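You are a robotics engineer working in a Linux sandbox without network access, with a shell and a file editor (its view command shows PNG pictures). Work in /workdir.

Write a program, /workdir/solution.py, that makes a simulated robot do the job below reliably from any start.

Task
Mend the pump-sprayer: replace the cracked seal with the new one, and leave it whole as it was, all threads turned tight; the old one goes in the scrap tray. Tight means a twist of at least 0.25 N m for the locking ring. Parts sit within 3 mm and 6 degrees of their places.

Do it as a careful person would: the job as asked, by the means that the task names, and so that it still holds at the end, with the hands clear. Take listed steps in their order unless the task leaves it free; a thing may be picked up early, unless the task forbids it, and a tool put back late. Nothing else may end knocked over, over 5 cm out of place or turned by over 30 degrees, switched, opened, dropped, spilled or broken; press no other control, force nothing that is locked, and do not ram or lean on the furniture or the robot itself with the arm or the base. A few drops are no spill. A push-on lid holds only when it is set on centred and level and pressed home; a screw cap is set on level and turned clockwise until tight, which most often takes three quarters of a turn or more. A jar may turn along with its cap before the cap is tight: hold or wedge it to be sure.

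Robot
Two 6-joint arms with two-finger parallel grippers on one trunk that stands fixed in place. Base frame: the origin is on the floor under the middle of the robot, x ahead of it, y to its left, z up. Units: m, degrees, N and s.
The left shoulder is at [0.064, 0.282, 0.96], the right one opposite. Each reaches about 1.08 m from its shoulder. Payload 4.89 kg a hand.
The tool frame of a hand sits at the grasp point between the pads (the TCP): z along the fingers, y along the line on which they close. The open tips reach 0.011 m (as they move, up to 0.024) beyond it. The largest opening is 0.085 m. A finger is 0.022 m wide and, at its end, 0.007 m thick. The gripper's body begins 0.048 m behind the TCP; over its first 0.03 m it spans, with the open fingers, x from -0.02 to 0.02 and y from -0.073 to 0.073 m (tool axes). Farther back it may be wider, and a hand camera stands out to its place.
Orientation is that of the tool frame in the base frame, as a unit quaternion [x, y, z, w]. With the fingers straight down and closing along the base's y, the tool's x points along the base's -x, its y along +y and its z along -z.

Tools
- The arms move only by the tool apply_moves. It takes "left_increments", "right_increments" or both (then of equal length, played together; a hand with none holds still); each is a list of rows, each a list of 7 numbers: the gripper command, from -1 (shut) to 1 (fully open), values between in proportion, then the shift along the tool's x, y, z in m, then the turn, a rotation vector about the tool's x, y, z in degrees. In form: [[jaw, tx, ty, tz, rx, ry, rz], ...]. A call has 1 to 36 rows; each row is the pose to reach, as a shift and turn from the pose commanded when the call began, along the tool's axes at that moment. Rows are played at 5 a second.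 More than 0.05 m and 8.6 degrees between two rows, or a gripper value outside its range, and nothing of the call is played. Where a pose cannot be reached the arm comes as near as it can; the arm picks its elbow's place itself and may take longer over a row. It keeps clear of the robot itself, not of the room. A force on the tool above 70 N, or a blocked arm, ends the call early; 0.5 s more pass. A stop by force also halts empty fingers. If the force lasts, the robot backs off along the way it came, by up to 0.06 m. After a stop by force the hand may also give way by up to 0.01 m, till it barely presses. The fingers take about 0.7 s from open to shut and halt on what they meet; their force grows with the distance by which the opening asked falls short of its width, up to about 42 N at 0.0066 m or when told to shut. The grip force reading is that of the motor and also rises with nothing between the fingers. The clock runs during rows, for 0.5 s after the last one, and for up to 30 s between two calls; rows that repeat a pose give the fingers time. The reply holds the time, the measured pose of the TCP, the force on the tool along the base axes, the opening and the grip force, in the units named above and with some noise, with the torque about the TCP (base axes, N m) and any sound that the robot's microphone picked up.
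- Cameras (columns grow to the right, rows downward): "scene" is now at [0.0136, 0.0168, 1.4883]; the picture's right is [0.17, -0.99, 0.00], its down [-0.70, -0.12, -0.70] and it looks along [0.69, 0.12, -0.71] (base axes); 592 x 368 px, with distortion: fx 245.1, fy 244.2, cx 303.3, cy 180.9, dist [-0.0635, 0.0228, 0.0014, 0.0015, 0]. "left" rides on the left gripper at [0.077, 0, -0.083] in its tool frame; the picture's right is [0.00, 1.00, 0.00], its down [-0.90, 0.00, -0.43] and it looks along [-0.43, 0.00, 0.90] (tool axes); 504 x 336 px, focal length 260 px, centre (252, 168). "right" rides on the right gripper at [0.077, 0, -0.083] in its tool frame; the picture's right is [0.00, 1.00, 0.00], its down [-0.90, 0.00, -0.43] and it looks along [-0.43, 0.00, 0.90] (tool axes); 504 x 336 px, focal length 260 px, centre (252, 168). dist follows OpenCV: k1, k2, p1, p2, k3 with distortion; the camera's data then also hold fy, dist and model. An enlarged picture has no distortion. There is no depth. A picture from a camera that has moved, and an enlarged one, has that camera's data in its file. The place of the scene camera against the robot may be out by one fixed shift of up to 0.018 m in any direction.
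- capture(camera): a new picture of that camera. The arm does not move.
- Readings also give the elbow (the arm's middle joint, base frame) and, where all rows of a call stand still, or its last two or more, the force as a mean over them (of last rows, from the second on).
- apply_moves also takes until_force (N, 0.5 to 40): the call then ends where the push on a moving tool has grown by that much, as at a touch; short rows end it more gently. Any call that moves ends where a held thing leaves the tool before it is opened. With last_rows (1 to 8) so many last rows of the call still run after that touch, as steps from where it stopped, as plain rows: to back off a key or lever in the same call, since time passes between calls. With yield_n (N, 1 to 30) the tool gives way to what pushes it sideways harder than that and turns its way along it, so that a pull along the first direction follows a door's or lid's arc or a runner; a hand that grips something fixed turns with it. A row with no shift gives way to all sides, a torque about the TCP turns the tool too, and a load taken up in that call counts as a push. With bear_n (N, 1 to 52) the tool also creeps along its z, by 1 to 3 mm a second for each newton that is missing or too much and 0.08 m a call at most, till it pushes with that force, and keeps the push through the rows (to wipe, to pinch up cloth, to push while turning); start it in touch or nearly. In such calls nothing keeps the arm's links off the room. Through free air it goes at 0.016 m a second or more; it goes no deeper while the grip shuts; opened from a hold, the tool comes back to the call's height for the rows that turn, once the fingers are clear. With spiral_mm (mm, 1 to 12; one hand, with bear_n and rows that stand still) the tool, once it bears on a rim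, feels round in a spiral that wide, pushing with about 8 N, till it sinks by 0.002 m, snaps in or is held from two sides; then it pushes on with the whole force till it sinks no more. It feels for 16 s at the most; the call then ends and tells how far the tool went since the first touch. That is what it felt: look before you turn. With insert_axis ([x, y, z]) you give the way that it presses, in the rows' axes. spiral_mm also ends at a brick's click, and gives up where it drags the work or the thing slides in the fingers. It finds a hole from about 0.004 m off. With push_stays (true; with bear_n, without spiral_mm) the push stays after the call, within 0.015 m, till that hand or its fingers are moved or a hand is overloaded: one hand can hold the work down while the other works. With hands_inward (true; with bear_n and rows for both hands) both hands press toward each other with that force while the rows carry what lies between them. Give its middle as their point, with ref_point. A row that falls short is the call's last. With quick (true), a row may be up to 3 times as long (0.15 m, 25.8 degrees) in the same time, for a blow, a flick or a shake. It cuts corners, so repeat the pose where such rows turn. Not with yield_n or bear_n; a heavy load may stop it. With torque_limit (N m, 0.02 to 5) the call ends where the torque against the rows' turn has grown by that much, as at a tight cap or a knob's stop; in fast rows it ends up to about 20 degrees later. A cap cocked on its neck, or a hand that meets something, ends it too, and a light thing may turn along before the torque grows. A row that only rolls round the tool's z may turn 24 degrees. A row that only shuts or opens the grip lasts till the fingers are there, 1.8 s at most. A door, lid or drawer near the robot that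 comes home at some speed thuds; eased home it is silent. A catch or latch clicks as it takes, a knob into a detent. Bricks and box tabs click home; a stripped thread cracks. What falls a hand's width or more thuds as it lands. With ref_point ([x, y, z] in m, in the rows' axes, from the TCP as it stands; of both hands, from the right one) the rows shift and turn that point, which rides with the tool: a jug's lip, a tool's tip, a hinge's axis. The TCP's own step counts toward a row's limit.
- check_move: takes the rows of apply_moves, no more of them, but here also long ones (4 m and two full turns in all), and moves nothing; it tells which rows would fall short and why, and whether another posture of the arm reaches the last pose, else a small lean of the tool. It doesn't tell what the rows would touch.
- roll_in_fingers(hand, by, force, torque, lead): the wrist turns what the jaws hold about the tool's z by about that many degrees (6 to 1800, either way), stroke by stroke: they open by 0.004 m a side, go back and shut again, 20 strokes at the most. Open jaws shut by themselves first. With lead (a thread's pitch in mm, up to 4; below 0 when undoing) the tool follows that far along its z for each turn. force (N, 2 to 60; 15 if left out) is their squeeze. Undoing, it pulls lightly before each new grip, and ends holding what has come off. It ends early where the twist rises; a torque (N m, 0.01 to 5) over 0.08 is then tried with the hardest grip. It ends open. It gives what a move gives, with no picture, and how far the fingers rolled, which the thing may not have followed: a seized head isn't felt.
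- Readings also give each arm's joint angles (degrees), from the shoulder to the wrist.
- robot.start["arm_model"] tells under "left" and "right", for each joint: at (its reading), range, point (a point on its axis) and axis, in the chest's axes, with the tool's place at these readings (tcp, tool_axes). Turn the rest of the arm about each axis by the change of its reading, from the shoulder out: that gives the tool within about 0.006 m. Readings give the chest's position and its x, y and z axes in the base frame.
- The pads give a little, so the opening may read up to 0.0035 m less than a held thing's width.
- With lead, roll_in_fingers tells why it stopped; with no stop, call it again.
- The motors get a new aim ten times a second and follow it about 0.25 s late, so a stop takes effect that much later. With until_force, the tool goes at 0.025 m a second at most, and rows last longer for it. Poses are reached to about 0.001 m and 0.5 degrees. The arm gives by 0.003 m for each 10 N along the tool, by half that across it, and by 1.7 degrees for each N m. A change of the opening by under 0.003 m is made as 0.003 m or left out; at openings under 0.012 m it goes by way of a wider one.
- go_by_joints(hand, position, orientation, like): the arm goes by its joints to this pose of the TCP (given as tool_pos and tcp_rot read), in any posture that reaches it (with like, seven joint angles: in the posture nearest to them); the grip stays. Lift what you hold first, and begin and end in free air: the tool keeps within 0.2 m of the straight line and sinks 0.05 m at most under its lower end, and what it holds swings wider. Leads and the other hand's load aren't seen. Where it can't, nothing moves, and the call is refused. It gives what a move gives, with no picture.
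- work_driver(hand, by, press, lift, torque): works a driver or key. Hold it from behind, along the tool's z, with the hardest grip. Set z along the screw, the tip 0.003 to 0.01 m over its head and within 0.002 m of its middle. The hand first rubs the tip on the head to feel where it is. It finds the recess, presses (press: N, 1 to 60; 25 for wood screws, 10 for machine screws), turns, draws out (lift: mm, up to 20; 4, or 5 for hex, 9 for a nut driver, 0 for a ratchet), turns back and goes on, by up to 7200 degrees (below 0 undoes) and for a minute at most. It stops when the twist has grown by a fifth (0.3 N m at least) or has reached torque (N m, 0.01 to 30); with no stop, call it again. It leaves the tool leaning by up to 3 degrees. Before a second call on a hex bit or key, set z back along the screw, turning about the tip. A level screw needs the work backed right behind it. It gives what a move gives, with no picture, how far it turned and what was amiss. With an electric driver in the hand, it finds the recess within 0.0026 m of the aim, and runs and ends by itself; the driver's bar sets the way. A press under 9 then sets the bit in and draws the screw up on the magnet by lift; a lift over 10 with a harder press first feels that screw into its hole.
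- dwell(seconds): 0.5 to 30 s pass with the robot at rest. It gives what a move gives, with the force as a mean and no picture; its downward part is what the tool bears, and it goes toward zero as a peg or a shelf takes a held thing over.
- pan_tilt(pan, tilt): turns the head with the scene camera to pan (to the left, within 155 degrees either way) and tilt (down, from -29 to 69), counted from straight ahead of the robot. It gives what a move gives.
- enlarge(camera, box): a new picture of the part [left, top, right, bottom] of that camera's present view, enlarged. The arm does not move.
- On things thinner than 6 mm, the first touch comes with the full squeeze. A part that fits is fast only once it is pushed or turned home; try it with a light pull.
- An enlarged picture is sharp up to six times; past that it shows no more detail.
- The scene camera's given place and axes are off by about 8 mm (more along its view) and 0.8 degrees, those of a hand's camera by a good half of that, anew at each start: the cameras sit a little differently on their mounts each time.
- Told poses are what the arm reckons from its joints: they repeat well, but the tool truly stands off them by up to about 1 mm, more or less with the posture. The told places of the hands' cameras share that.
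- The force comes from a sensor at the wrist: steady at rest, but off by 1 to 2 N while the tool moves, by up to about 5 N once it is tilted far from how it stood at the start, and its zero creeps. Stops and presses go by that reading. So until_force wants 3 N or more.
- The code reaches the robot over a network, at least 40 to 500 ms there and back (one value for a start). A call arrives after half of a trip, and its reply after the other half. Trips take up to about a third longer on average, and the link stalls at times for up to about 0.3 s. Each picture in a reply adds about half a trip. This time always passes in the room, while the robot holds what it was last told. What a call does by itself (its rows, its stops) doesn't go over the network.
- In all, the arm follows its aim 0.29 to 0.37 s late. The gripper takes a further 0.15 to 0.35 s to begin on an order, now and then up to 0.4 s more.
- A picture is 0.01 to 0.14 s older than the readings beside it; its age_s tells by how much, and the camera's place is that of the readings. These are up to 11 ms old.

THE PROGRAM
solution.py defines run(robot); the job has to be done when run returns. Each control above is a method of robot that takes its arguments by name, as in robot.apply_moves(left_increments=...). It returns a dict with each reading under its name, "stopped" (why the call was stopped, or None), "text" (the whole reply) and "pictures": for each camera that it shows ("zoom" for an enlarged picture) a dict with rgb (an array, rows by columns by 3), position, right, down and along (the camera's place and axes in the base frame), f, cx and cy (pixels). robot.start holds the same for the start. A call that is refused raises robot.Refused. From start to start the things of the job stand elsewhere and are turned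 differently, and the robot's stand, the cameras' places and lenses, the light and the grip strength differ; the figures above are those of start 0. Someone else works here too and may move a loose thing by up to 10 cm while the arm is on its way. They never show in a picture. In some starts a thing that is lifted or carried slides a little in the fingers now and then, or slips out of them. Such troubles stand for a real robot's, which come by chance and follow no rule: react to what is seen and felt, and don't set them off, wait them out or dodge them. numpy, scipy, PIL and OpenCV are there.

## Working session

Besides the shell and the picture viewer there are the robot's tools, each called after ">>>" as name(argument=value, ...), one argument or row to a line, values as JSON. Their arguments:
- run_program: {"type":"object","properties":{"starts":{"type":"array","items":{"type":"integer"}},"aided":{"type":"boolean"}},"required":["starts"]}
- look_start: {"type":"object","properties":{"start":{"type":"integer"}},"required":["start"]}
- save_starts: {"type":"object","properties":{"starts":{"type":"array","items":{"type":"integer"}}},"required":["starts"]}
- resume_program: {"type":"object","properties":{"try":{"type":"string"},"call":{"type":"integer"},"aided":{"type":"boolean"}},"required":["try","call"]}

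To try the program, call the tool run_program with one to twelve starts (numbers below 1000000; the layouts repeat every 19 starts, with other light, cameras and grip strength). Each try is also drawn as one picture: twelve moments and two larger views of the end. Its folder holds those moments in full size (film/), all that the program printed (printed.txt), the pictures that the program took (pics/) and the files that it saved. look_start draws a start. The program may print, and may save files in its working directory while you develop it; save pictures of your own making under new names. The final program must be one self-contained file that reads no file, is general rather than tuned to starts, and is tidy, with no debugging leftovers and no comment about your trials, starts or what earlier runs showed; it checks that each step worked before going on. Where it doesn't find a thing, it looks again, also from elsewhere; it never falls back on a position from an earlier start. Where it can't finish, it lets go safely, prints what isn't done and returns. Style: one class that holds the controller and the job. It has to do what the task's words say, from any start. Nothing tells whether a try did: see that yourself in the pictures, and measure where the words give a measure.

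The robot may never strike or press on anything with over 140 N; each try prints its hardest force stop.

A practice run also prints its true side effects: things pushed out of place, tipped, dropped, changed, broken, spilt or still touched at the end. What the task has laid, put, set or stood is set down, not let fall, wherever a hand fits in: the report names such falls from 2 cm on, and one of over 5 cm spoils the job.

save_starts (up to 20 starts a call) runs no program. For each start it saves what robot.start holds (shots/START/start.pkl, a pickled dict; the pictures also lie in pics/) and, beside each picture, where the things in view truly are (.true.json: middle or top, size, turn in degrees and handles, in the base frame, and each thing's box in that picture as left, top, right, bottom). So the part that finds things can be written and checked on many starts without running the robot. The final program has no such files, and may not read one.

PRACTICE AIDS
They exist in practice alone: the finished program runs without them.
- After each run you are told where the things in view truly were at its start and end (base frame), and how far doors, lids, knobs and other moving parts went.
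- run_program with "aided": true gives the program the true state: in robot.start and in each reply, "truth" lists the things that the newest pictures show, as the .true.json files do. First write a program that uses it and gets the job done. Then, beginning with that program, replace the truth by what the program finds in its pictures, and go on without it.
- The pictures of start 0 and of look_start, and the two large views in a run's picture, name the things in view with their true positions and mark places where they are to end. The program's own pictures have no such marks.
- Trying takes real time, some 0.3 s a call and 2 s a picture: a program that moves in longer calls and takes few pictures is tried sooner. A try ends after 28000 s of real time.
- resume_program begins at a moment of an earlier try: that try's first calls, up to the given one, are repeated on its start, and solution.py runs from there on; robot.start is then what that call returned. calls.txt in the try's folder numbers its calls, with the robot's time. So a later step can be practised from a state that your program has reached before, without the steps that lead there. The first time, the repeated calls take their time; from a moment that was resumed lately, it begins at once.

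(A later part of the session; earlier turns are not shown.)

```bash
cd /workdir; ls; wc -l src/*.py dev.py; cat mk.sh; cat src/a_head.py src/b_model.py
```

```text
dev.py
e1.py
e10.py
e2.py
e3.py
e4.py
e5.py
e6.py
e7.py
e8.py
e9.py
final.py
lib.py
mk.sh
pics
rect.py
runs
sheet.py
shots
solution.py
src
start0
t_cal.py
t_cal2.py
t_carve.py
t_col.py
t_crop.py
t_dbg.py
t_dim.py
t_fit.py
t_map.py
tmp
truths.py
vt.py
  148 src/a_head.py
   85 src/b_model.py
  177 src/c_vision.py
  180 src/d_survey.py
  161 src/e_motion.py
  554 src/f_job.py
   69 dev.py
 1374 total
#!/bin/bash
# mk.sh [dev [extra.py]] : build solution.py
cd /workdir; cat src/[a-z]_*.py > final.py
if [ "$1" = dev ]; then cat final.py dev.py $2 > solution.py; else cp final.py solution.py; fi
python3 -c "import ast;ast.parse(open('solution.py').read())"; wc -l final.py
"""Mend a pump-sprayer: swap its cracked seal for the new one and put it together again.

The right hand moves the sprayer to where both arms can work and steadies it by its handle, the
left hand takes it apart and puts it together. Every thing is found by its colour in the hand
cameras and measured by fitting its edges just before it is touched.

A frame is a 4 x 4 matrix. A hand's pose is (x, y, z, azimuth, tilt, roll): the fingers point down
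with the camera's side toward the azimuth, then lean about the closing line and across it.
"""
import itertools

import cv2
import numpy as np
from scipy import ndimage
from scipy.optimize import least_squares
from scipy.spatial import cKDTree
from scipy.spatial.transform import Rotation

UP = np.array([0.0, 0.0, 1.0])
HANDS = ('left', 'right')

# Least and greatest hue, saturation and value, after white balance.
COLOURS = {
    'yellow': ((40, 0.5, 0.12), (70, 1, 9)),
    'green': ((105, 0.35, 0.06), (165, 1, 9)),
    'blue': ((200, 0.48, 0.08), (240, 1, 9)),
    'red': ((-12, 0.45, 0.10), (13, 1, 9)),
    'orange': ((12, 0.65, 0.25), (34, 1, 9)),
    'tan': ((21, 0.31, 0.13), (39, 0.9, 9)),
    'white': ((-60, 0, 0.22), (300, 0.2, 9)),
    'grey': ((-60, 0, 0.07), (300, 0.2, 0.9)),
}

# Half sections of the turned parts: colour and (radius, height) corners in mm, anticlockwise.
SEAL = [(14.5, 0), (16.5, 0), (17.5, 2), (17.5, 6), (22.5, 6), (22.5, 14), (14.5, 14)]
SECTIONS = {
    'tank': [('white', [(0, 0), (52, 0), (55, 4), (55, 101), (53, 109), (48, 117), (38, 126),
                        (23.5, 132), (23.5, 150), (18, 150), (18, 130), (0, 130)])],
    'old seal': [('tan', SEAL)],
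    'new seal': [('blue', SEAL)],
    'barrel': [('grey', [(0, 0), (11, 0), (13.4, 8), (13.4, 84), (21.5, 84), (21.5, 88), (13.4, 88),
                         (13.4, 104), (10, 104), (10, 30), (0, 30)])],
    'ring': [('green', [(24.5, 0), (28.5, 0), (28.5, 26), (27.7, 30), (14.5, 30), (14.5, 26),
                        (24.5, 26)])],
    'plunger': [('yellow', [(0, 0), (6.5, 0), (9.6, 5), (9.6, 10), (0, 10)]),
                ('white', [(0, 10), (5, 10), (5, 54), (0, 54)]),
                ('yellow', [(0, 54), (6.5, 54), (9.6, 59), (9.6, 68), (13.3, 68), (13.3, 72), (11, 80),
                            (17, 81), (21, 84), (21, 94), (17.5, 98), (0, 98)])],
}
# The tank's handle, nozzle and trigger: colour, radius and the (x, height) of both ends in mm.
TUBES = [('green', 9, (104, 32), (104, 92)), ('green', 9, (60, 104), (94, 104)),
         ('green', 9, (60, 20), (94, 20)), ('green', 6, (-58, 109), (-86, 118)),
         ('yellow', 7, (-92, 120), (-106, 125)), ('orange', 5, (69, 117), (84, 117))]
BOXES = {'block': ('tan', (0.110, 0.048, 0.050)), 'tray': ('red', (0.100, 0.085, 0.025))}
# The block's holes: place along its length and radius.
HOLES = {'plunger': (-0.028, 0.01125), 'barrel': (0.028, 0.015)}
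# Height of each part's lower end over the tank's foot when the sprayer is whole.
SEATS = {'old seal': 0.144, 'new seal': 0.144, 'barrel': 0.074, 'ring': 0.136, 'plunger': 0.110}
# Where a part is gripped: height on it, how far beyond the TCP that lies, the opening to come
# with, the opening to squeeze with, and its width there.
GRIPS = {
    'plunger': (0.089, 0.007, 0.062, 0.0, 0.042),
    'ring': (0.015, 0.009, 0.076, 0.0, 0.056),
    'barrel': (0.096, 0.018, 0.046, 0.0, 0.027),
    'old seal': (0.011, 0.019, 0.062, 0.038, 0.038),
    'new seal': (0.011, 0.019, 0.062, 0.040, 0.040),
    'tank': (0.155, 0.016, 0.078, 0.0, 0.056),
}
HANDLE_GRIP = (0.104, 0.0, 0.078, 0.0, 55.0, 0.0)   # hand pose in the tank's frame
PITCH = 0.004         # of the ring's thread, m a turn
THREAD = 0.008        # its length, m
TIGHT = 0.45          # twist that the ring is tightened to, N m
CARRY = 0.022         # how high the sprayer is carried, m

ARM_BASES = {'left': np.array([0.06, 0.42, 0.96]), 'right': np.array([0.06, -0.42, 0.96])}
REACH = 0.80          # from an arm's base to its first wrist joint, m
CELL = 0.0025         # of the map of the counter, m
EDGE_STEP = 0.2       # in the search across an edge, mm


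def heading(azimuth):
    """Level unit vector toward an azimuth in degrees."""
    return np.array([np.cos(np.radians(azimuth)), np.sin(np.radians(azimuth)), 0.0])


def bearing(vector):
    """Azimuth of a vector in degrees."""
    return np.degrees(np.arctan2(vector[..., 1], vector[..., 0]))


def wrap(angle):
    return (angle + 180) % 360 - 180


def frame(position, turn=(0, 0, 0)):
    """Frames from positions and rotation vectors in degrees."""
    position = np.asarray(position, float)
    result = np.zeros(position.shape[:-1] + (4, 4))
    result[..., :3, :3] = Rotation.from_rotvec(turn, degrees=True).as_matrix()
    result[..., :3, 3] = position
    result[..., 3, 3] = 1
    return result


def tool_frame(pose):
    """Frames of the tool at hand poses."""
    pose = np.asarray(pose, float)
    result = frame(pose[..., :3])
    angles = pose[..., 3:] + (0, 0, 180)
    result[..., :3, :3] = Rotation.from_euler('ZYX', angles, degrees=True).as_matrix()
    return result


def apply(frames, points):
    """Carry points out of one frame, or out of each of several."""
    return points @ np.swapaxes(frames[..., :3, :3], -1, -2) + frames[..., None, :3, 3]


def circle(radius, height, count):
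    angle = (np.arange(count) + 0.5) * 2 * np.pi / count
    return np.column_stack([radius * np.cos(angle), radius * np.sin(angle), np.full(count, height)])


def line(start, end, spacing):
    count = int(np.linalg.norm(np.subtract(end, start)) / spacing) + 2
    return np.linspace(start, end, count)


class SprayerMender:
    """Drives the robot, keeps a model of what is on the counter, and does the job."""

    def __init__(self, robot):
        self.robot = robot
        self.readings = robot.start
        self.openings = {hand: self.read(hand, 'gripper_width') for hand in HANDS}
        self.mounts = {hand: np.eye(4) for hand in HANDS}     # true camera in the told camera's frame
        self.gains = {camera: self.white_balance(picture) for camera, picture in robot.start['pictures'].items()}
        self.brackets = {}                                    # told camera in the tool's frame
        self.shapes = {name: self.turned_shape(name) for name in SECTIONS}
        self.shapes.update({name: self.box_shape(name) for name in BOXES})
        self.places = {}                                      # thing: (what it rides on, frame on that)
        self.steadying = False
        self.counter = 0.0                                    # height of the counter
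        x, y = np.meshgrid(np.arange(0.1, 1.2, CELL), np.arange(-0.7, 0.7, CELL), indexing='ij')
        self.cells = np.dstack([x, y, np.zeros_like(x)])
        self.room = np.zeros_like(x)                          # distance of each cell from the counter's end
        self.fixtures = np.zeros((0, 3))                      # points on whatever stands beyond it

    # ------------------------------------------------------------------ models of the things

    @staticmethod
    def turned_shape(name):
        """Surface points, sharp rims, side walls and the filled section of a turned part."""
        shape = {'skin': [], 'rims': [], 'walls': [], 'tubes': [], 'section': np.zeros((640, 240), np.uint8)}
        for colour, corners in SECTIONS[name]:
            cv2.fillPoly(shape['section'], [np.int32(np.array(corners) * 4)], 1)
            corners = np.array(corners) / 1000
            for before, here, after in zip(np.roll(corners, 1, 0), corners, np.roll(corners, -1, 0)):
                normals = [np.array([d[1], -d[0]]) / np.hypot(*d) for d in (here - before, after - here)]
                if here[0] > 0 and np.linalg.det(normals) > 0.4:
                    out = (normals[0] + normals[1]) * 0.0005
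                    shape['rims'].append((colour, circle(*here, 48), circle(*here + out, 48),
                                          np.cross(UP, circle(1, 0, 48))))
                if normals[1][0] > 0.5 and np.hypot(*(after - here)) > 0.003:
                    shape['walls'].append((colour, line(here, after, 0.0015)[1:-1], normals[1]))
                for radius, height in line(here, after, 0.005)[:-1]:
                    shape['skin'].append((colour, circle(radius, height, int(radius * 1200) + 1)))
        for colour, radius, start, end in TUBES if name == 'tank' else []:
            start, end = (np.array([x, 0, height]) / 1000 for x, height in (start, end))
            ball = np.vstack([np.eye(3), -np.eye(3)]) * radius / 1000
            shape['skin'] += [(colour, centre + ball) for centre in line(start, end, 0.006)]
            if colour == 'green':
                shape['tubes'].append((colour, radius / 1000, start, end))
        return shape

    @staticmethod
    def box_shape(name):
        """Surface points and sharp rims of the block or the tray."""
        colour, (length, width, height) = BOXES[name]
        corners = np.array([(1, 1, 0), (-1, 1, 0), (-1, -1, 0), (1, -1, 0)]) * (length, width, 0) / 2
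        shape = {'skin': [], 'rims': [], 'walls': [], 'tubes': []}
        for start, end in zip(corners, np.roll(corners, -1, 0)):
            side = line(start, end, 0.005)[1:-1]
            shape['skin'] += [(colour, side + UP * level) for level in line(0, height, 0.012)]
            for inset in (0, 0.003) if name == 'tray' else (0,):
                top = side[1:-1] * (1 - 2 * inset / np.array([length, width, 1])) + UP * height
                shape['rims'].append((colour, top, top + UP * 0.001, np.tile(end - start, (len(top), 1))))
        for x, radius in HOLES.values() if name == 'block' else []:
            rim = circle(radius, height, 48) + (x, 0, 0)
            shape['rims'].append((colour, rim, rim + UP * 0.001, np.cross(UP, circle(1, 0, 48))))
            shape['skin'] += [(tint, circle(radius + margin, height, 24) + (x, 0, 0))
                              for tint, margin in ((colour, 0.002), ('dark', -0.002))]
        return shape

    def where(self, name):
        """Frame of a thing or a hand in the base frame."""
        if name in HANDS:
            return tool_frame(self.pose(name))
        parent, offset = self.places[name]
        return offset if parent is None else self.where(parent) @ offset

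    def attach(self, name, parent, where=None):
        """Note that a thing rides on another one or a hand, or with no parent stands by itself."""
        where = self.where(name) if where is None else where
        self.places[name] = (parent, where if parent is None else np.linalg.inv(self.where(parent)) @ where)

    def group(self, name):
        """A thing and all that rides on it."""
        riders = [other for other, (parent, _) in self.places.items() if parent == name]
        return [name] + [member for other in riders for member in self.group(other)]

    def skin(self, names):
        """Surface points of things in the base frame, and the colour of each."""
        points, colours = [np.zeros((0, 3))], []
        for name in names:
            where = self.where(name)
            for colour, patch in self.shapes[name]['skin']:
                points.append(apply(where, patch))
                colours += [colour] * len(patch)
        return np.vstack(points), np.array(colours)

    def inside(self, name, points):
        """Which points lie in a thing's solid body."""
        local = apply(np.linalg.inv(self.where(name)), points)
        if name in BOXES:
            size = np.array(BOXES[name][1])
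            return (name == 'block') & (np.abs(local - UP * size / 2) < size / 2).all(-1)
        section = self.shapes[name]['section']
        row = np.rint(local[..., 2] * 4000).astype(int)
        column = np.rint(np.hypot(local[..., 0], local[..., 1]) * 4000).astype(int)
        near = (row >= 0) & (row < section.shape[0]) & (column < section.shape[1])
        return near & (section[row * near, column * near] > 0)
```

```bash
cd /workdir; cat src/c_vision.py src/d_survey.py
```

```text
    # ------------------------------------------------------------------ pictures

    @staticmethod
    def white_balance(picture):
        """Gains that make the palest of a picture's bright parts neutral."""
        pixels = cv2.blur(picture['rgb'].astype(np.float32) / 255, (5, 5)).reshape(-1, 3)
        pixels = pixels[pixels.max(1) < 0.95]
        pixels = pixels[pixels.max(1) >= np.percentile(pixels.max(1), 70)]
        paleness = pixels.min(1) / pixels.max(1)
        white = np.median(pixels[paleness >= np.percentile(paleness, 70)], axis=0)
        return white.mean() / white

    def colour_masks(self, camera, picture):
        """A picture, balanced and smoothed, and where it shows each of the known colours."""
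        rgb = cv2.GaussianBlur(picture['rgb'].astype(np.float32) / 255 * self.gains[camera], (0, 0), 0.8)
        hsv = cv2.cvtColor(rgb, cv2.COLOR_RGB2HSV)
        hsv[..., 0] = (hsv[..., 0] + 60) % 360 - 60
        masks = {name: ((hsv >= low) & (hsv <= high)).all(-1) for name, (low, high) in COLOURS.items()}
        masks['dark'] = hsv[..., 2] < 0.6 * ndimage.maximum_filter(hsv[..., 2], int(picture['f'] / 12))
        return rgb, {name: mask.astype(np.float32) for name, mask in masks.items()}

    def develop(self, hand, picture):
        """A hand camera's picture with its calibrated place, its colour masks and the hand's state."""
        left, _, right = np.linalg.svd(np.column_stack([picture[k] for k in ('right', 'down', 'along')]))
        told = frame(picture['position'])
        told[:3, :3] = left @ right
        rgb, masks = self.colour_masks(hand, picture)
        self.brackets[hand] = np.linalg.inv(self.where(hand)) @ told
        return {'hand': hand, 'told': told, 'f': picture['f'], 'centre': (picture['cx'], picture['cy']),
                'image': np.sqrt(rgb), 'masks': masks, 'raw': picture['rgb'],
                'tool': self.where(hand), 'opening': self.read(hand, 'gripper_width')}

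    def camera(self, view):
        """Calibrated frame of the camera that took a view."""
        return view['told'] @ self.mounts[view['hand']]

    def project(self, view, points):
        """Pixel coordinates (array indices) of points; far outside the picture when behind it."""
        local = apply(np.linalg.inv(self.camera(view)), points)
        return local[..., :2] / np.maximum(local[..., 2:], 1e-4) * view['f'] + view['centre'] - 0.5

    @staticmethod
    def sample(image, pixels):
        """Values of an image at pixel coordinates, not a number outside it."""
        flat = np.clip(pixels, -9, 9999).astype(np.float32).reshape(-1, 2)
        padded = np.resize(flat, (len(flat) // 1024 + 1, 1024, 2))
        values = cv2.remap(image, padded, None, cv2.INTER_LINEAR, borderValue=(np.nan,) * 4)
        return values.reshape(-1, *image.shape[2:])[:len(flat)].reshape(pixels.shape[:-1] + image.shape[2:])

    def capture(self, hand):
        return self.develop(hand, self.robot.capture(camera=hand)['pictures'][hand])

    def enlarge(self, hand, points):
        """A view of the part of a hand camera's picture that holds these points."""
        whole = self.robot.start['pictures'][hand]
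        size = np.array(whole['rgb'].shape[1::-1])
        pixels = self.project({'hand': hand, 'told': self.where(hand) @ self.brackets[hand],
                               'f': whole['f'], 'centre': (whole['cx'], whole['cy'])}, points)
        share = np.clip((np.ptp(pixels, axis=0) + 36) / size, 0.2, 1).max()
        if share > 0.85:
            return self.capture(hand)
        corner = np.clip((pixels.min(0) + pixels.max(0) - share * size) / 2, 0, size * (1 - share))
        box = [int(value) for value in (*corner, *corner + share * size)]
        return self.develop(hand, self.robot.enlarge(camera=hand, box=box)['pictures']['zoom'])

    def hidden(self, eye, points, things, skip=0):
        """Which points these things hide from an eye, not counting the first `skip` mm of the way."""
        sight = (eye - points) / np.linalg.norm(eye - points, axis=1, keepdims=True)
        steps = np.r_[np.arange(skip, 20), np.arange(20, 110, 2), np.arange(110, 300, 8)] / 1000
        rays = points[:, None] + sight[:, None] * steps[:, None]
        return np.any([self.inside(name, rays).any(-1) for name in things], axis=0)

    def visible(self, view, points, skip=0):
        """Which points are in the picture and hidden neither by a known thing nor by the fingers."""
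        pixels = self.project(view, points)
        framed = ((pixels > 2) & (pixels < np.array(view['raw'].shape[1::-1]) - 3)).all(-1)
        eye = self.camera(view)[:3, 3]
        distance = np.linalg.norm(points - eye, axis=1, keepdims=True)
        shares = np.minimum(np.arange(0.05, 0.17, 0.002), distance - 0.002) / distance
        rays = eye + (points - eye)[:, None] * shares[..., None]
        x, y, z = np.moveaxis(apply(np.linalg.inv(view['tool']), rays), -1, 0)
        gap, back = np.abs(y) - view['opening'] / 2, self.fingertip(view['opening']) - z
        finger = ((np.abs(x) < 0.012) & (back > -0.001) & (back < 0.08)
                  & (gap > 0) & (gap < 0.011 + 0.5 * np.maximum(back - 0.02, 0)))
        return framed & ~finger.any(-1) & ~self.hidden(eye, points, self.places, skip)

    def outline(self, view, names):
        """Points on the edges of things that a view should show, their directions and colours."""
        edges = []
        for name in names:
            where, shape = self.where(name), self.shapes[name]
            eye = apply(np.linalg.inv(where), self.camera(view)[None, :3, 3])[0]
            pieces = list(shape['rims'])
            for (colour, wall, normal), side in itertools.product(shape['walls'], (-1, 1)):
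                cosine = (wall[0, 0] - normal[1] * (eye[2] - wall[0, 1]) / normal[0]) / np.hypot(*eye[:2])
                if abs(cosine) < 0.98:
                    plane = np.array([heading(bearing(eye) + side * np.degrees(np.arccos(cosine))), UP])
                    pieces.append((colour, wall @ plane, (wall + normal * 0.0007) @ plane,
                                   np.tile((-normal[1], normal[0]) @ plane, (len(wall), 1))))
            for colour, radius, start, end in shape['tubes']:
                across = np.cross(end - start, eye - start)
                core = line(start, end, 0.002)
                for out in np.outer((-1, 1), across / np.linalg.norm(across)):
                    pieces.append((colour, core + out * radius, core, np.tile(end - start, (len(core), 1))))
            edges += [(apply(where, on), apply(where, off), along @ where[:3, :3].T, [colour] * len(on))
                      for colour, on, off, along in pieces]
        on, off, along, colours = (np.concatenate(column) for column in zip(*edges))
        seen = self.visible(view, off)
        return on[seen], along[seen] / np.linalg.norm(along[seen], axis=1, keepdims=True), colours[seen]

    def edge_evidence(self, view, names, pivot, reach):
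        """For each expected edge point: how much the picture looks like that edge at each offset across
        it, and how far a shift (m) or a tilt (degrees) of the pivot frame carries it. Offsets
        count in mm, or in steps of two pixels where those are longer."""
        points, along, colours = self.outline(view, names)
        pixels = self.project(view, points)
        tangent = self.project(view, points + along * 1e-4) - pixels
        tangent /= np.linalg.norm(tangent, axis=1, keepdims=True)
        distance = np.linalg.norm(points - self.camera(view)[:3, 3], axis=1, keepdims=True)
        scale = np.maximum(view['f'] / distance / 1000, 2)
        normal = tangent[:, ::-1] * (1, -1)
        motions = [np.tile(axis, (len(points), 1)) for axis in pivot[:3, :3].T]
        motions += [np.cross(axis, points - pivot[:3, 3]) * np.pi / 180 for axis in pivot[:3, :3].T]
        gain = np.column_stack([((self.project(view, points + motion * 1e-4) - pixels) * normal).sum(1)
                                for motion in motions]) * 1e4 / scale
        offsets = np.arange(-reach, reach + 0.01, EDGE_STEP)
        across = pixels[:, None] + (normal * scale)[:, None] * offsets[:, None]
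        strips = [across[:, :, None] + (normal * side)[:, None, None]
                  + tangent[:, None, None] * np.array([-2, 0, 2])[:, None] for side in (-1, 1, -3, 3)]
        near, far = (self.sample(view['image'], strip).mean(2) for strip in strips[:2])
        step = np.linalg.norm(near - far, axis=-1)
        coloured = np.zeros_like(step)
        for colour in set(colours):
            rows = colours == colour
            sides = [self.sample(view['masks'][colour], strip[rows]).mean(2) for strip in strips[2:]]
            coloured[rows] = np.maximum(*sides) ** 2
        evidence = np.nan_to_num(coloured * step ** 2 / (step ** 2 + 0.025 ** 2))
        peak = np.nan_to_num(step) * (evidence > 0.2)
        ridge = (peak >= ndimage.maximum_filter1d(peak, 5, axis=1)) * evidence
        return ridge, gain

    def fit(self, name, views, spread, pivot=None):
        """Move a thing's model till its edges lie on those in the views, starting within about `spread`
        (three shifts in m, three tilts in degrees) along the pivot's axes. Returns the share of the
        expected edges that were found."""
        names = self.group(name)
        spread = np.maximum(spread, 1e-6)
        moved = np.zeros(6)
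        random = np.random.default_rng(0)
        for width in (1.0, 0.4, 0.15, 0.06, 0.03):
            about = self.where(name) if pivot is None else pivot
            reach = 2 + round(2500 * spread[:3].max() * width)
            ridge, gain = (np.vstack(part) for part in
                           zip(*[self.edge_evidence(view, names, about, reach) for view in views]))
            if len(ridge) < 25:
                return 0.0
            blur = 0.25 + 0.5 * width
            offsets = np.arange(ridge.shape[1]) * EDGE_STEP - reach
            closeness = np.exp(-0.5 * ((offsets[:, None] - offsets) / blur) ** 2)
            response = (ridge[:, :, None] * closeness).max(1)
            best = np.zeros(6)
            for shrink in (1, 0.4, 0.15):
                trials = np.vstack([best, best + random.normal(size=(700, 6)) * spread * width * shrink])
                index = np.rint((trials @ gain.T + reach) / EDGE_STEP).clip(0, len(offsets) - 1).astype(int)
                support = response[np.arange(len(gain)), index].mean(1)
                best = trials[np.argmax(support - 0.004 * (((moved + trials) / spread) ** 2).sum(1))]
            for _ in range(4):
                weight = ridge * np.exp(-0.5 * ((offsets - (gain @ best)[:, None]) / blur) ** 2)
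                found, weight = offsets[weight.argmax(1)], weight.max(1)
                normal = gain.T * weight
                best = np.linalg.solve(normal @ gain + np.diag(spread ** -2.0), normal @ found - moved / spread ** 2)
            moved += best
            shift = about @ frame(best[:3], best[3:]) @ np.linalg.inv(about)
            self.attach(name, self.places[name][0], shift @ self.where(name))
        near = np.abs(offsets - (gain @ best)[:, None]) < 0.7
        return float(((ridge * near).max(1) > 0.3).mean())

    def agreement(self, views, frames, points, colours):
        """For each frame and each of a thing's points, how far the views show its colour there."""
        carried = apply(frames, points)
        agreeing, seen = np.zeros(carried.shape[:2]), np.ones(carried.shape[:2])
        for view in views:
            pixels = self.project(view, carried)
            for colour in set(colours):
                values = self.sample(view['masks'][colour], pixels[:, colours == colour])
                agreeing[:, colours == colour] += np.nan_to_num(values)
                seen[:, colours == colour] += np.isfinite(values)
        return agreeing / seen

    def excusing(self, view, name):
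        """A view in which what may hide a thing (fingers, their load, the tank) doesn't count against it."""
        tip, half = self.fingertip(view['opening']), view['opening'] / 2
        finger = np.array([(x, half + y, z) for x in (-0.018, 0.018)
                           for y, z in ((0, tip), (0.012, tip), (-0.025, -0.06), (0.04, -0.05))])
        covers = [apply(view['tool'], finger * (1, side, 1)) for side in (-1, 1)]
        covers += [self.skin([part])[0] for part in self.held(view['hand']) if part != name]
        if name != 'tank':
            covers.append(apply(self.where('tank'), np.vstack([circle(0.055, h, 24) for h in (0, 0.11)])))
        covered = np.zeros(view['raw'].shape[:2], np.uint8)
        for points in covers:
            cv2.fillConvexPoly(covered, cv2.convexHull(np.int32(self.project(view, points).clip(-3000, 3000))), 1)
        masks = {colour: np.where((covered > 0) & ~((mask > 0) & (colour == 'blue')), np.float32('nan'), mask)
                 for colour, mask in view['masks'].items()}
        return dict(view, masks=masks)

    def search(self, name, views, spots):
        """Put a thing's model where its colours best match the views, trying these spots."""
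        random = np.random.default_rng(0)
        views = [self.excusing(view, name) for view in views]
        points, colours = self.skin(self.group(name))
        eyes = apply(self.where(name), np.array([(0, 0.3, 0.6), (0, -0.3, 0.6)]))
        outer = ~np.all([self.hidden(eye, points, self.group(name), skip=3) for eye in eyes], 0)
        weight = np.array([np.sum(outer & (colours == colour)) + 10.0 for colour in colours]) ** -0.7 * outer
        chosen = random.choice(len(points), 100, p=weight / weight.sum())
        points, colours = apply(np.linalg.inv(self.where(name)), points[chosen]), colours[chosen]
        halo = circle(np.hypot(*points[:, :2].T).max() + 0.03, 0, 12)
        points, colours = np.vstack([points, halo]), np.r_[colours, [self.shapes[name]['skin'][0][0]] * 12]
        votes = np.r_[np.full(100, 1 / 100), np.full(12, -0.5 / 12)]

        def frames(trials):
            return frame(np.column_stack([trials[:, :2], np.full(len(trials), self.counter)]),
                         trials[:, 2:] * UP)

        def best(trials, count):
            return trials[np.argsort(-self.agreement(views, frames(trials), points, colours) @ votes)[:count]]

        def turned(places, yaws):
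            return np.array([(*place[:2], yaw) for place in places for yaw in yaws])

        trials = best(turned(spots, (0, 45, 90, 135) if name in BOXES else (0,)), 30)
        trials = best(turned(trials, range(0, 360, 6)), 20)
        for step in (0.004, 0.002, 0.001):
            nearby = trials + random.normal(size=(60, len(trials), 3)) * step * (1, 1, 1000)
            nearby[::3] += (0, 0, 180)
            trials = best(np.vstack([trials, *nearby]), 20)
        self.attach(name, None, frames(trials[:1])[0])

    def coloured_share(self, name, views):
        """The share of a thing's visible points that have their colour in the views."""
        points, colours = self.skin([name])
        points, colours = points[::3], colours[::3]
        values = []
        for view in views:
            seen = self.visible(view, points, skip=2)
            for colour in set(colours[seen]):
                pixels = self.project(view, points[seen & (colours == colour)])
                values.extend(self.sample(view['masks'][colour], pixels))
        return np.mean(values) if len(values) > 15 else 0.0

    def measure(self, name, views, spread=(0.003, 0.003, 0.001, 0.3, 0.3, 3)):
        """Fit a thing's model to the views and tell whether the thing is really there. If it isn't,
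        the model stays as it was."""
        before, parent = self.places[name], self.places[name][0]
        if parent in HANDS:
            edges = self.fit(name, views, (0.003, 0.0007, 0.003, 1, 4, 1), self.where(parent))
        else:
            outcomes = []
            for yaw in (0, 180) if self.group(name) == ['block'] else (0,):
                self.places[name] = (parent, before[1] @ frame((0, 0, 0), UP * yaw))
                outcomes.append((self.fit(name, views, spread), self.places[name]))
            edges, self.places[name] = max(outcomes, key=lambda outcome: outcome[0])
        if edges > 0.5 and self.coloured_share(name, views) > 0.55:
            return True
        self.places[name] = before
        return False

    def detect(self, name, views, spots):
        """Search the views for a thing that stands at one of these spots; tell whether it is there."""
        before = self.places[name]
        for _ in range(3):
            if len(spots) == 0:
                break
            self.search(name, views, spots)
            if self.measure(name, views):
                return True
            spots = spots[np.linalg.norm(spots - self.where(name)[:3, 3], axis=1) > 0.05]
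        self.places[name] = before
        return False

    # ------------------------------------------------------------------ calibration and the map

    def calibrate(self, hand, views, doubt):
        """Find a camera's true mount from the counter's pattern, as seen from several sides, and the
        counter's height, which may be off by `doubt`. False if the views have too little in common."""
        features = []
        for view in views:
            grey = cv2.normalize(view['image'].mean(2), None, 0, 255, cv2.NORM_MINMAX).astype(np.uint8)
            marks, looks = cv2.SIFT_create(3000, contrastThreshold=0.015,
                                           enable_precise_upscale=True).detectAndCompute(grey, None)
            if len(marks) > 30:
                flat = (np.array([mark.pt for mark in marks]) + 0.5 - view['centre']) / view['f']
                features.append((view['told'], np.column_stack([flat, np.ones(len(flat))]), looks))
        pairs = []
        for (told_a, rays_a, looks_a), (told_b, rays_b, looks_b) in itertools.combinations(features, 2):
            index = np.array([(a.queryIdx, a.trainIdx) for a, b in cv2.BFMatcher().knnMatch(looks_a, looks_b, 2)
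                              if a.distance < 0.8 * b.distance])
            if len(index) >= 20:
                a, b = rays_a[index[:, 0]], rays_b[index[:, 1]]
                flat = cv2.findHomography(a[:, :2], b[:, :2], cv2.RANSAC, 0.005)[1].ravel() > 0
                if flat.sum() >= 20:
                    pairs.append((told_a, a[flat], told_b, b[flat]))
        if len(pairs) < 4:
            return False

        def on_counter(x, told, rays):
            camera = told @ frame(x[:3], x[3:6])
            rays = rays @ camera[:3, :3].T
            return camera[:2, 3] + rays[:, :2] * (self.counter + doubt * x[6] - camera[2, 3]) / rays[:, 2:]

        def misfit(x):
            gaps = [(on_counter(x, *pair[:2]) - on_counter(x, *pair[2:])).ravel() / 0.0007
                    * min(1, np.sqrt(60 / len(pair[1]))) for pair in pairs]
            return np.concatenate(gaps + [x[:3] / 0.005, x[3:6] / 0.6, x[6:]])

        result = least_squares(misfit, np.zeros(7), loss='soft_l1', x_scale=(0.001,) * 3 + (0.06,) * 4)
        if np.median(np.abs(result.fun)) > 1:
            return False
        self.mounts[hand] = frame(result.x[:3], result.x[3:6])
        self.counter += doubt * result.x[6]
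        return True

    def bare_counter(self, views):
        """The map's cells where two views of one camera show the same pattern at the counter's height."""
        def local(image):
            return cv2.blur(image, (11, 11))

        patterns = []
        for view in views:
            grey = self.sample(view['image'].mean(2), self.project(view, self.cells + UP * self.counter))
            pattern = np.nan_to_num(grey - ndimage.uniform_filter(np.nan_to_num(grey), 7))
            patterns.append(pattern * ndimage.binary_erosion(np.isfinite(grey), iterations=4))
        bare = np.zeros(self.room.shape, bool)
        for (view_a, a), (view_b, b) in itertools.combinations(zip(views, patterns), 2):
            if view_a['hand'] == view_b['hand']:
                alike = local(a * b) / np.sqrt((local(a * a) + 1e-4) * (local(b * b) + 1e-4))
                bare |= ndimage.binary_opening(alike > 0.55, iterations=6)
        labels = ndimage.label(bare)[0]
        largest = labels == np.argmax(np.bincount(labels.ravel(), minlength=2)[1:]) + 1
        return ndimage.binary_erosion(ndimage.binary_fill_holes(largest), iterations=5)

    def chart(self, bare):
        """Note how much room there is at each cell, and take whatever lies behind the counter's
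        free part, such as a wall or a leaflet, to rise steeply from it."""
        things = cKDTree(self.skin(self.places)[0][:, :2])
        under = things.query(self.cells[..., :2], distance_upper_bound=0.02)[0] < 1
        free = ndimage.binary_fill_holes(ndimage.binary_closing(bare | under, iterations=8))
        self.room = ndimage.distance_transform_edt(free) * CELL
        beyond = ndimage.distance_transform_edt(~free) * CELL
        behind = np.maximum.accumulate(free, axis=0) & ~free & (beyond < 0.25)
        heights = self.counter + np.minimum(2.5 * beyond, 0.28)
        self.fixtures = (self.cells + UP * heights[..., None])[::3, ::3][behind[::3, ::3]]

    def spots(self, room, near=None, within=1.0, every=4):
        """Places on the counter with that much room, within some distance of a point."""
        spots = self.cells[::every, ::every][self.room[::every, ::every] >= room] + UP * self.counter
        return spots if near is None else spots[np.linalg.norm((spots - near)[:, :2], axis=1) < within]
```

```bash
cd /workdir; cat src/e_motion.py; cat dev.py
```

```text
    # ------------------------------------------------------------------ the arms

    def read(self, hand, name):
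        return np.array(self.readings[f'{hand}_{name}'], float)

    def pose(self, hand):
        """A hand's measured pose."""
        tool = frame(self.read(hand, 'tool_pos'))
        tool[:3, :3] = Rotation.from_quat(self.read(hand, 'tcp_rot')).as_matrix()
        return self.as_pose(hand, tool)

    def held(self, hand):
        """The things that a hand carries."""
        return self.group(hand)[1:]

    @staticmethod
    def fingertip(opening):
        """How far the fingertips reach beyond the TCP."""
        return np.interp(opening, (0, 0.03, 0.04, 0.057, 0.07, 0.085), (0.024, 0.023, 0.0218, 0.0197, 0.0165, 0.011))

    @staticmethod
    def wrist(hand, tools):
        """For tool frames: the three wrist joints, the azimuth at the middle of the last joint's
        range, and that joint's angle."""
        base, offset = ARM_BASES[hand], -0.134 if hand == 'left' else 0.134
        fingers = tools[..., :3, 2]
        third = tools[..., :3, 3] - 0.242 * fingers
        spread = np.maximum(np.linalg.norm((third - base)[..., :2], axis=-1), 0.15)
        plane = np.radians(bearing(third - base)) - np.arcsin(offset / spread)
        normal = np.stack([-np.sin(plane), np.cos(plane), np.zeros_like(plane)], -1)
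        link = np.cross(fingers, normal)
        link /= np.linalg.norm(link, axis=-1, keepdims=True)
        second = third - 0.0997 * link
        twist = np.degrees(np.arctan2((tools[..., :3, 1] * link).sum(-1), -(tools[..., :3, 0] * link).sum(-1)))
        return np.stack([second - offset * normal, second, third], -2), np.degrees(plane) + 180, twist

    def as_pose(self, hand, tools):
        """Hand poses of tool frames, with the azimuth in the range that the wrist can turn through."""
        azimuth, tilt, roll = np.moveaxis(Rotation.from_matrix(tools[..., :3, :3]).as_euler('ZYX', degrees=True), -1, 0)
        middle = self.wrist(hand, tools)[1]
        return np.concatenate([tools[..., :3, 3], np.stack([middle + wrap(azimuth - middle), tilt, wrap(roll - 180)], -1)], -1)

    def reachable(self, hand, poses, spare=0.0):
        joints, middle, twist = self.wrist(hand, tool_frame(poses))
        reach = np.linalg.norm(joints[..., 0, :] - ARM_BASES[hand], axis=-1)
        return ((reach < REACH - spare) & (reach > 0.28) & (joints[..., 2, 0] > 0.2)
                & (np.abs(poses[..., 3] - middle) < 165) & (np.abs(twist) < 165))

    def balls(self, hand, poses, opening):
        """Centres and radii of balls that fill a hand and its wrist at these poses."""
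        tip, half = self.fingertip(opening), opening / 2
        finger = [(x, half + 0.005, tip - back, 0.006) for x in (-0.006, 0.006) for back in (0.006, 0.017)]
        finger += [(0, half + 0.009, tip - 0.031, 0.012), (0, half + 0.015, tip - 0.047, 0.016),
                   (0, 0.6 * half + 0.029, -0.055, 0.019), (0, 0.04, -0.085, 0.025)]
        body = [(0, 0, -0.09, 0.042), (0, 0, -0.13, 0.042), (0, 0, -0.17, 0.045), (0, 0, -0.21, 0.05),
                (0.085, 0, -0.093, 0.034), (0.055, 0, -0.125, 0.028)]
        balls = np.vstack([finger, np.multiply(finger, (1, -1, 1, 1)), body])
        tools = tool_frame(poses)
        centres = np.concatenate([apply(tools, balls[:, :3]), self.wrist(hand, tools)[0]], -2)
        return centres, np.r_[balls[:, 3], 0.06, 0.06, 0.06]

    def gauge(self, hand, opening, ignore=(), load=True):
        """A function that tells, for poses of a hand, how far each of its balls stays from the counter,
        the things and the other hand. With `load`, what the hand carries counts as part of it."""
        things = [name for name in self.places if name not in self.held(hand) and name not in ignore]
        cloud = cKDTree(np.vstack([self.skin(things)[0], self.fixtures, -UP]))
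        other = HANDS[1 - HANDS.index(hand)]
        other_centres, other_radii = self.balls(other, self.pose(other), self.read(other, 'gripper_width'))
        cargo = apply(np.linalg.inv(self.where(hand)), self.skin(self.held(hand) if load else [])[0])
        cargo = cargo[::len(cargo) // 150 + 1]

        def gaps(poses):
            centres, radii = self.balls(hand, poses, opening)
            centres = np.concatenate([centres, apply(tool_frame(poses), cargo)], -2)
            apart = np.linalg.norm(centres[..., None, :] - other_centres, axis=-1) - other_radii - 0.015
            nearest = np.minimum(cloud.query(centres, distance_upper_bound=0.12)[0], apart.min(-1))
            return np.minimum(nearest, centres[..., 2] - self.counter) - np.r_[radii, np.zeros(len(cargo))]
        return gaps

    @staticmethod
    def legs(corners, step, turn):
        """Poses along straight legs, at most `step` m and `turn` degrees apart; one list for each leg."""
        counts = [max(np.linalg.norm((b - a)[:3]) / step, np.linalg.norm((b - a)[3:]) / turn)
                  for a, b in zip(corners, corners[1:])]
        return [np.linspace(a, b, int(count) + 2)[1:] for a, b, count in zip(corners, corners[1:], counts)]

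    def send(self, hand, shifts, **limits):
        """Play frames, given from the hand's present one, as rows; return why it stopped, if it did."""
        turns = Rotation.from_matrix(shifts[:, :3, :3]).as_rotvec(degrees=True)
        jaw = np.full(len(shifts), np.clip(self.openings[hand] / 0.0425 - 1, -1, 1))
        rows = np.column_stack([jaw, shifts[:, :3, 3], turns]).tolist()
        self.readings = self.robot.apply_moves(**{f'{hand}_increments': rows}, **limits)
        return self.readings['stopped']

    def move(self, hand, *corners, step=0.04, **limits):
        """Go straight from corner to corner, pausing at each. Returns whether a limit stopped the hand;
        any other stop, or falling short, is an error."""
        start = self.pose(hand)
        poses = np.vstack([start] + [np.vstack([leg, leg[-1:], leg[-1:]])
                                     for leg in self.legs([start, *corners], step, 7.5)])
        tools = tool_frame(poses)
        for first in range(0, len(poses) - 1, 36):
            stopped = self.send(hand, np.linalg.inv(tools[first]) @ tools[first + 1:first + 37], **limits)
            if stopped and limits and 'asked' in stopped:
                return True
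            if stopped:
                raise RuntimeError(f'the {hand} hand was stopped: {stopped}')
        if np.linalg.norm(self.pose(hand)[:3] - poses[-1, :3]) > 0.006:
            raise RuntimeError(f'the {hand} hand fell short of its aim')
        return False

    def grip(self, hand, opening):
        """Move the fingers; return the opening that they come to."""
        self.openings[hand] = opening
        self.send(hand, frame(np.zeros((4, 3))))
        return self.read(hand, 'gripper_width')

    def route(self, hand, goal):
        """Corners of a clear way to a pose, over the things where it can be; None if there is none."""
        start = self.pose(hand)
        gaps = self.gauge(hand, max(self.openings[hand], self.read(hand, 'gripper_width')))
        needed = np.minimum(0.012, gaps(np.array([start, goal])).min(0) - 0.002)
        low = max(start[2], goal[2])
        heights = [max(low, self.counter + 0.25), low, low + 0.05, low + 0.1]
        ways = [[]] if np.linalg.norm((goal - start)[:2]) < 0.03 else []
        ways += [[np.r_[end[:2], height, end[3:]] for end in (start, goal)] for height in heights]
        random = np.random.default_rng(0)
        for size in np.linspace(0.03, 0.2, 150):
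            middle = (start + goal) / 2 + random.normal(size=6) * (size, size, 0, 40, 0, 0)
            middle[2] = low + random.uniform(0, 0.12)
            ways.append([np.r_[start[:2], start[2] + random.uniform(0, 1) * (middle[2] - start[2]), start[3:]], middle,
                         np.r_[goal[:2], goal[2] + random.uniform(0, 1) * (middle[2] - goal[2]), goal[3:]]])
        for way in ways:
            poses = np.vstack(self.legs([start, *way, goal], 0.012, 7))
            if self.reachable(hand, poses[1:], -0.004).all() and (gaps(poses) >= needed).all():
                return way + [goal]
        return None

    def travel(self, hand, goal):
        corners = self.route(hand, goal)
        if corners is None:
            raise RuntimeError(f'there is no clear way for the {hand} hand')
        kept = [after for before, after in zip([self.pose(hand)] + corners, corners)
                if np.abs((after - before) * (1000, 1000, 1000, 1, 1, 1)).max() > 2]
        self.move(hand, *(kept[:-1] + [goal]))

    def park(self, hand):
        """Take a hand out of the way, high over its own side."""
        self.travel(hand, np.array([0.36, ARM_BASES[hand][1], 1.3, 180, 0, 0]))

    def choose(self, hand, tools, opening, retreat, ignore=(), penalty=0.0):
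        """Of these tool frames, the pose with the most room, there and all along a retreat; None if
        the hand fits nowhere."""
        poses = self.as_pose(hand, tools)
        stages = poses[:, None] + np.linspace(0, 1, 5)[:, None] * np.r_[retreat, 0, 0, 0]
        gaps = self.gauge(hand, opening, ignore, load=False)(stages.reshape(-1, 6)).reshape(len(poses), -1)
        fits = self.reachable(hand, stages.reshape(-1, 6), 0.003).reshape(len(poses), -1).all(1) & (gaps.min(1) > 0.001)
        cost = (1000 * (np.maximum(0.025 - gaps, 0) ** 2).sum(1) + penalty
                + np.abs(poses[:, 3] - self.pose(hand)[3]) / 400)
        return poses[np.argmin(np.where(fits, cost, np.inf))] if fits.any() else None


# ---------------------------------------------------------------- development wrapper
import time, traceback, pickle, functools
np.set_printoptions(precision=1, suppress=True, linewidth=220)
TN={'tank':'pump sprayer tank','block':'parts block','tray':'scrap tray','new seal':'new seal','old seal':'cracked seal','barrel':'pump barrel','ring':'locking ring','plunger':'pump plunger'}
LEN={'new seal':.014,'old seal':.014,'barrel':.104,'ring':.03,'plunger':.098,'block':.05,'tray':.025,'tank':.15}
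class Tap:
    def __init__(s,r): s.r=r; s.start=r.start; s.Refused=r.Refused; s.n=0; s.truth={}; s.clock=0
    def __getattr__(s,k):
        def call(**kw):
            s.n+=1; rep=getattr(s.r,k)(**kw); s.clock=rep.get('clock',s.clock)
            for x in rep.get('truth') or []: s.truth[x['name']]=dict(x,n=s.n)
            ex=[l for l in rep['text'].split('\n') if l and not l.startswith(('left_','right_','chest','head pan','clock','left joints','right joints'))] if k=='apply_moves' else []
            ex=[l for l in ex if 'as was asked' not in l and 'amount asked' not in l]
            if ex: LOG('   !!',k,ex)
            return rep
        return call
_log=open('log.txt','w'); _depth=[0]; _tap=[None]
def LOG(*a): print('%4d %6.1f'%(_tap[0].n,_tap[0].clock),' '*_depth[0],*a,file=_log,flush=True)
class Dev(SprayerMender):
    k=0
    def fit(s,*a,**k):
        e=super().fit(*a,**k); s._e=e; return e
    def coloured_share(s,*a):
        s._c=super().coloured_share(*a); return s._c
    def measure(s,name,views,*a,**k):
        s._c=-1; T0=s.where(name); shot=len(views)==1; before=dict(s.places)
        ok=super().measure(name,views,*a,**k); T=s.where(name); c=T[:3,3]+T[:3,2]*LEN[name]/2
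        if name=='tank': c=c+T[:3,0]*.0035
        t=s.robot.truth.get(TN[name]); err=''
        if t and t['n']>=s.robot.n-1: err='err %s truetilt %s'%((c-t['centre'])*1000,t['tilt'])+(' yawerr %.1f'%wrap(bearing(T[:3,0])-t['yaw']) if name=='tank' else '')
        par=s.places[name][0]
        LOG('measure %s on %s: %s e%.2f c%.2f at %s lean %.1f moved %s'%(name,par,'ok' if ok else 'FAIL',s._e,s._c,T[:3,3]*1000,np.degrees(np.arccos(min(1,T[2,2]))),(T-T0)[:3,3]*1000),err,('rel %s'%(s.places[name][1][:3,3]*1000) if par else ''))
        vw=views[-1]; im=vw['raw'][:,:,::-1].copy()
        for u in s.project(vw,s.outline(vw,s.group(name))[0]): cv2.circle(im,(int(round(u[0]*4)),int(round(u[1]*4))),3,(255,0,255) if ok else (0,0,255),-1,cv2.LINE_AA,2)
        cv2.imwrite('m%03d_%s%s.jpg'%(s.robot.n,name.replace(' ',''),'' if ok else '_FAIL'),im)
        return ok
    def move(s,hand,*c,**k):
        r=super().move(hand,*c,**k)
        if 'until_force' in k: LOG('guarded',hand,'stop' if r else 'free','short',(s.pose(hand)-c[-1])[:3]*1000,'z %.1f'%(s.pose(hand)[2]*1000),'F',s.read(hand,'contact_force'))
        return r
    def grip(s,hand,w):
        r=super().grip(hand,w); LOG('grip',hand,w,'->',r,'N',s.read(hand,'finger_force'),'F',s.read(hand,'contact_force')); return r
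    def screw(s,d,st,**k):
        r=super().screw(d,st,**k); LOG('screw %.1f'%d,r,'az %.1f z %.1f'%(s.pose('left')[3],s.pose('left')[2]*1000),'T',s.read('left','ft_torque').tolist(),'F',s.read('left','contact_force')); return r
    def travel(s,hand,goal):
        LOG('travel',hand,goal*(1000,1000,1000,1,1,1)); return super().travel(hand,goal)
    def dump(s,tag):
        pickle.dump({k:v for k,v in s.__dict__.items() if k not in('robot','shapes','cells','readings')},open('state_%03d_%s.pkl'%(s.robot.n,tag),'wb'))
def _wrap(n):
    f=getattr(Dev,n)
    def g(s,*a,**k):
        LOG('>',n,*[x for x in a if isinstance(x,(str,type(None)))]); _depth[0]+=1; t=time.process_time()
        if n in('transfer','put_back','make_room'): s.room=s.room.astype('f2'); s.dump(n); s.room=s.room.astype('f8')
        try:
            r=f(s,*a,**k)
            if n in('spot_knob',): LOG('=',r*1000)
            if n in('calibrate','touch_counter'): LOG('=',r,'counter %.1f'%(s.counter*1000),{h:s.mounts[h][:3,3]*1000 for h in HANDS})
            return r
        except Exception as e: LOG('RAISE',n,repr(e)); raise
        finally: _depth[0]-=1
    setattr(Dev,n,g)
for _n in 'survey spot_knob calibrate touch_counter find detect grasp release take set_down transfer press_seal steady let_go unscrew screw_on shift_tank make_room put_back withdraw'.split(): _wrap(_n)
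def run(robot):
    _tap[0]=Tap(robot); d=Dev(_tap[0])
    try: MAIN(d)
    except Exception: LOG(traceback.format_exc()); print(traceback.format_exc()[-600:])
    LOG('END cpu %.0f'%time.process_time())
def MAIN(d): d.mend()
```

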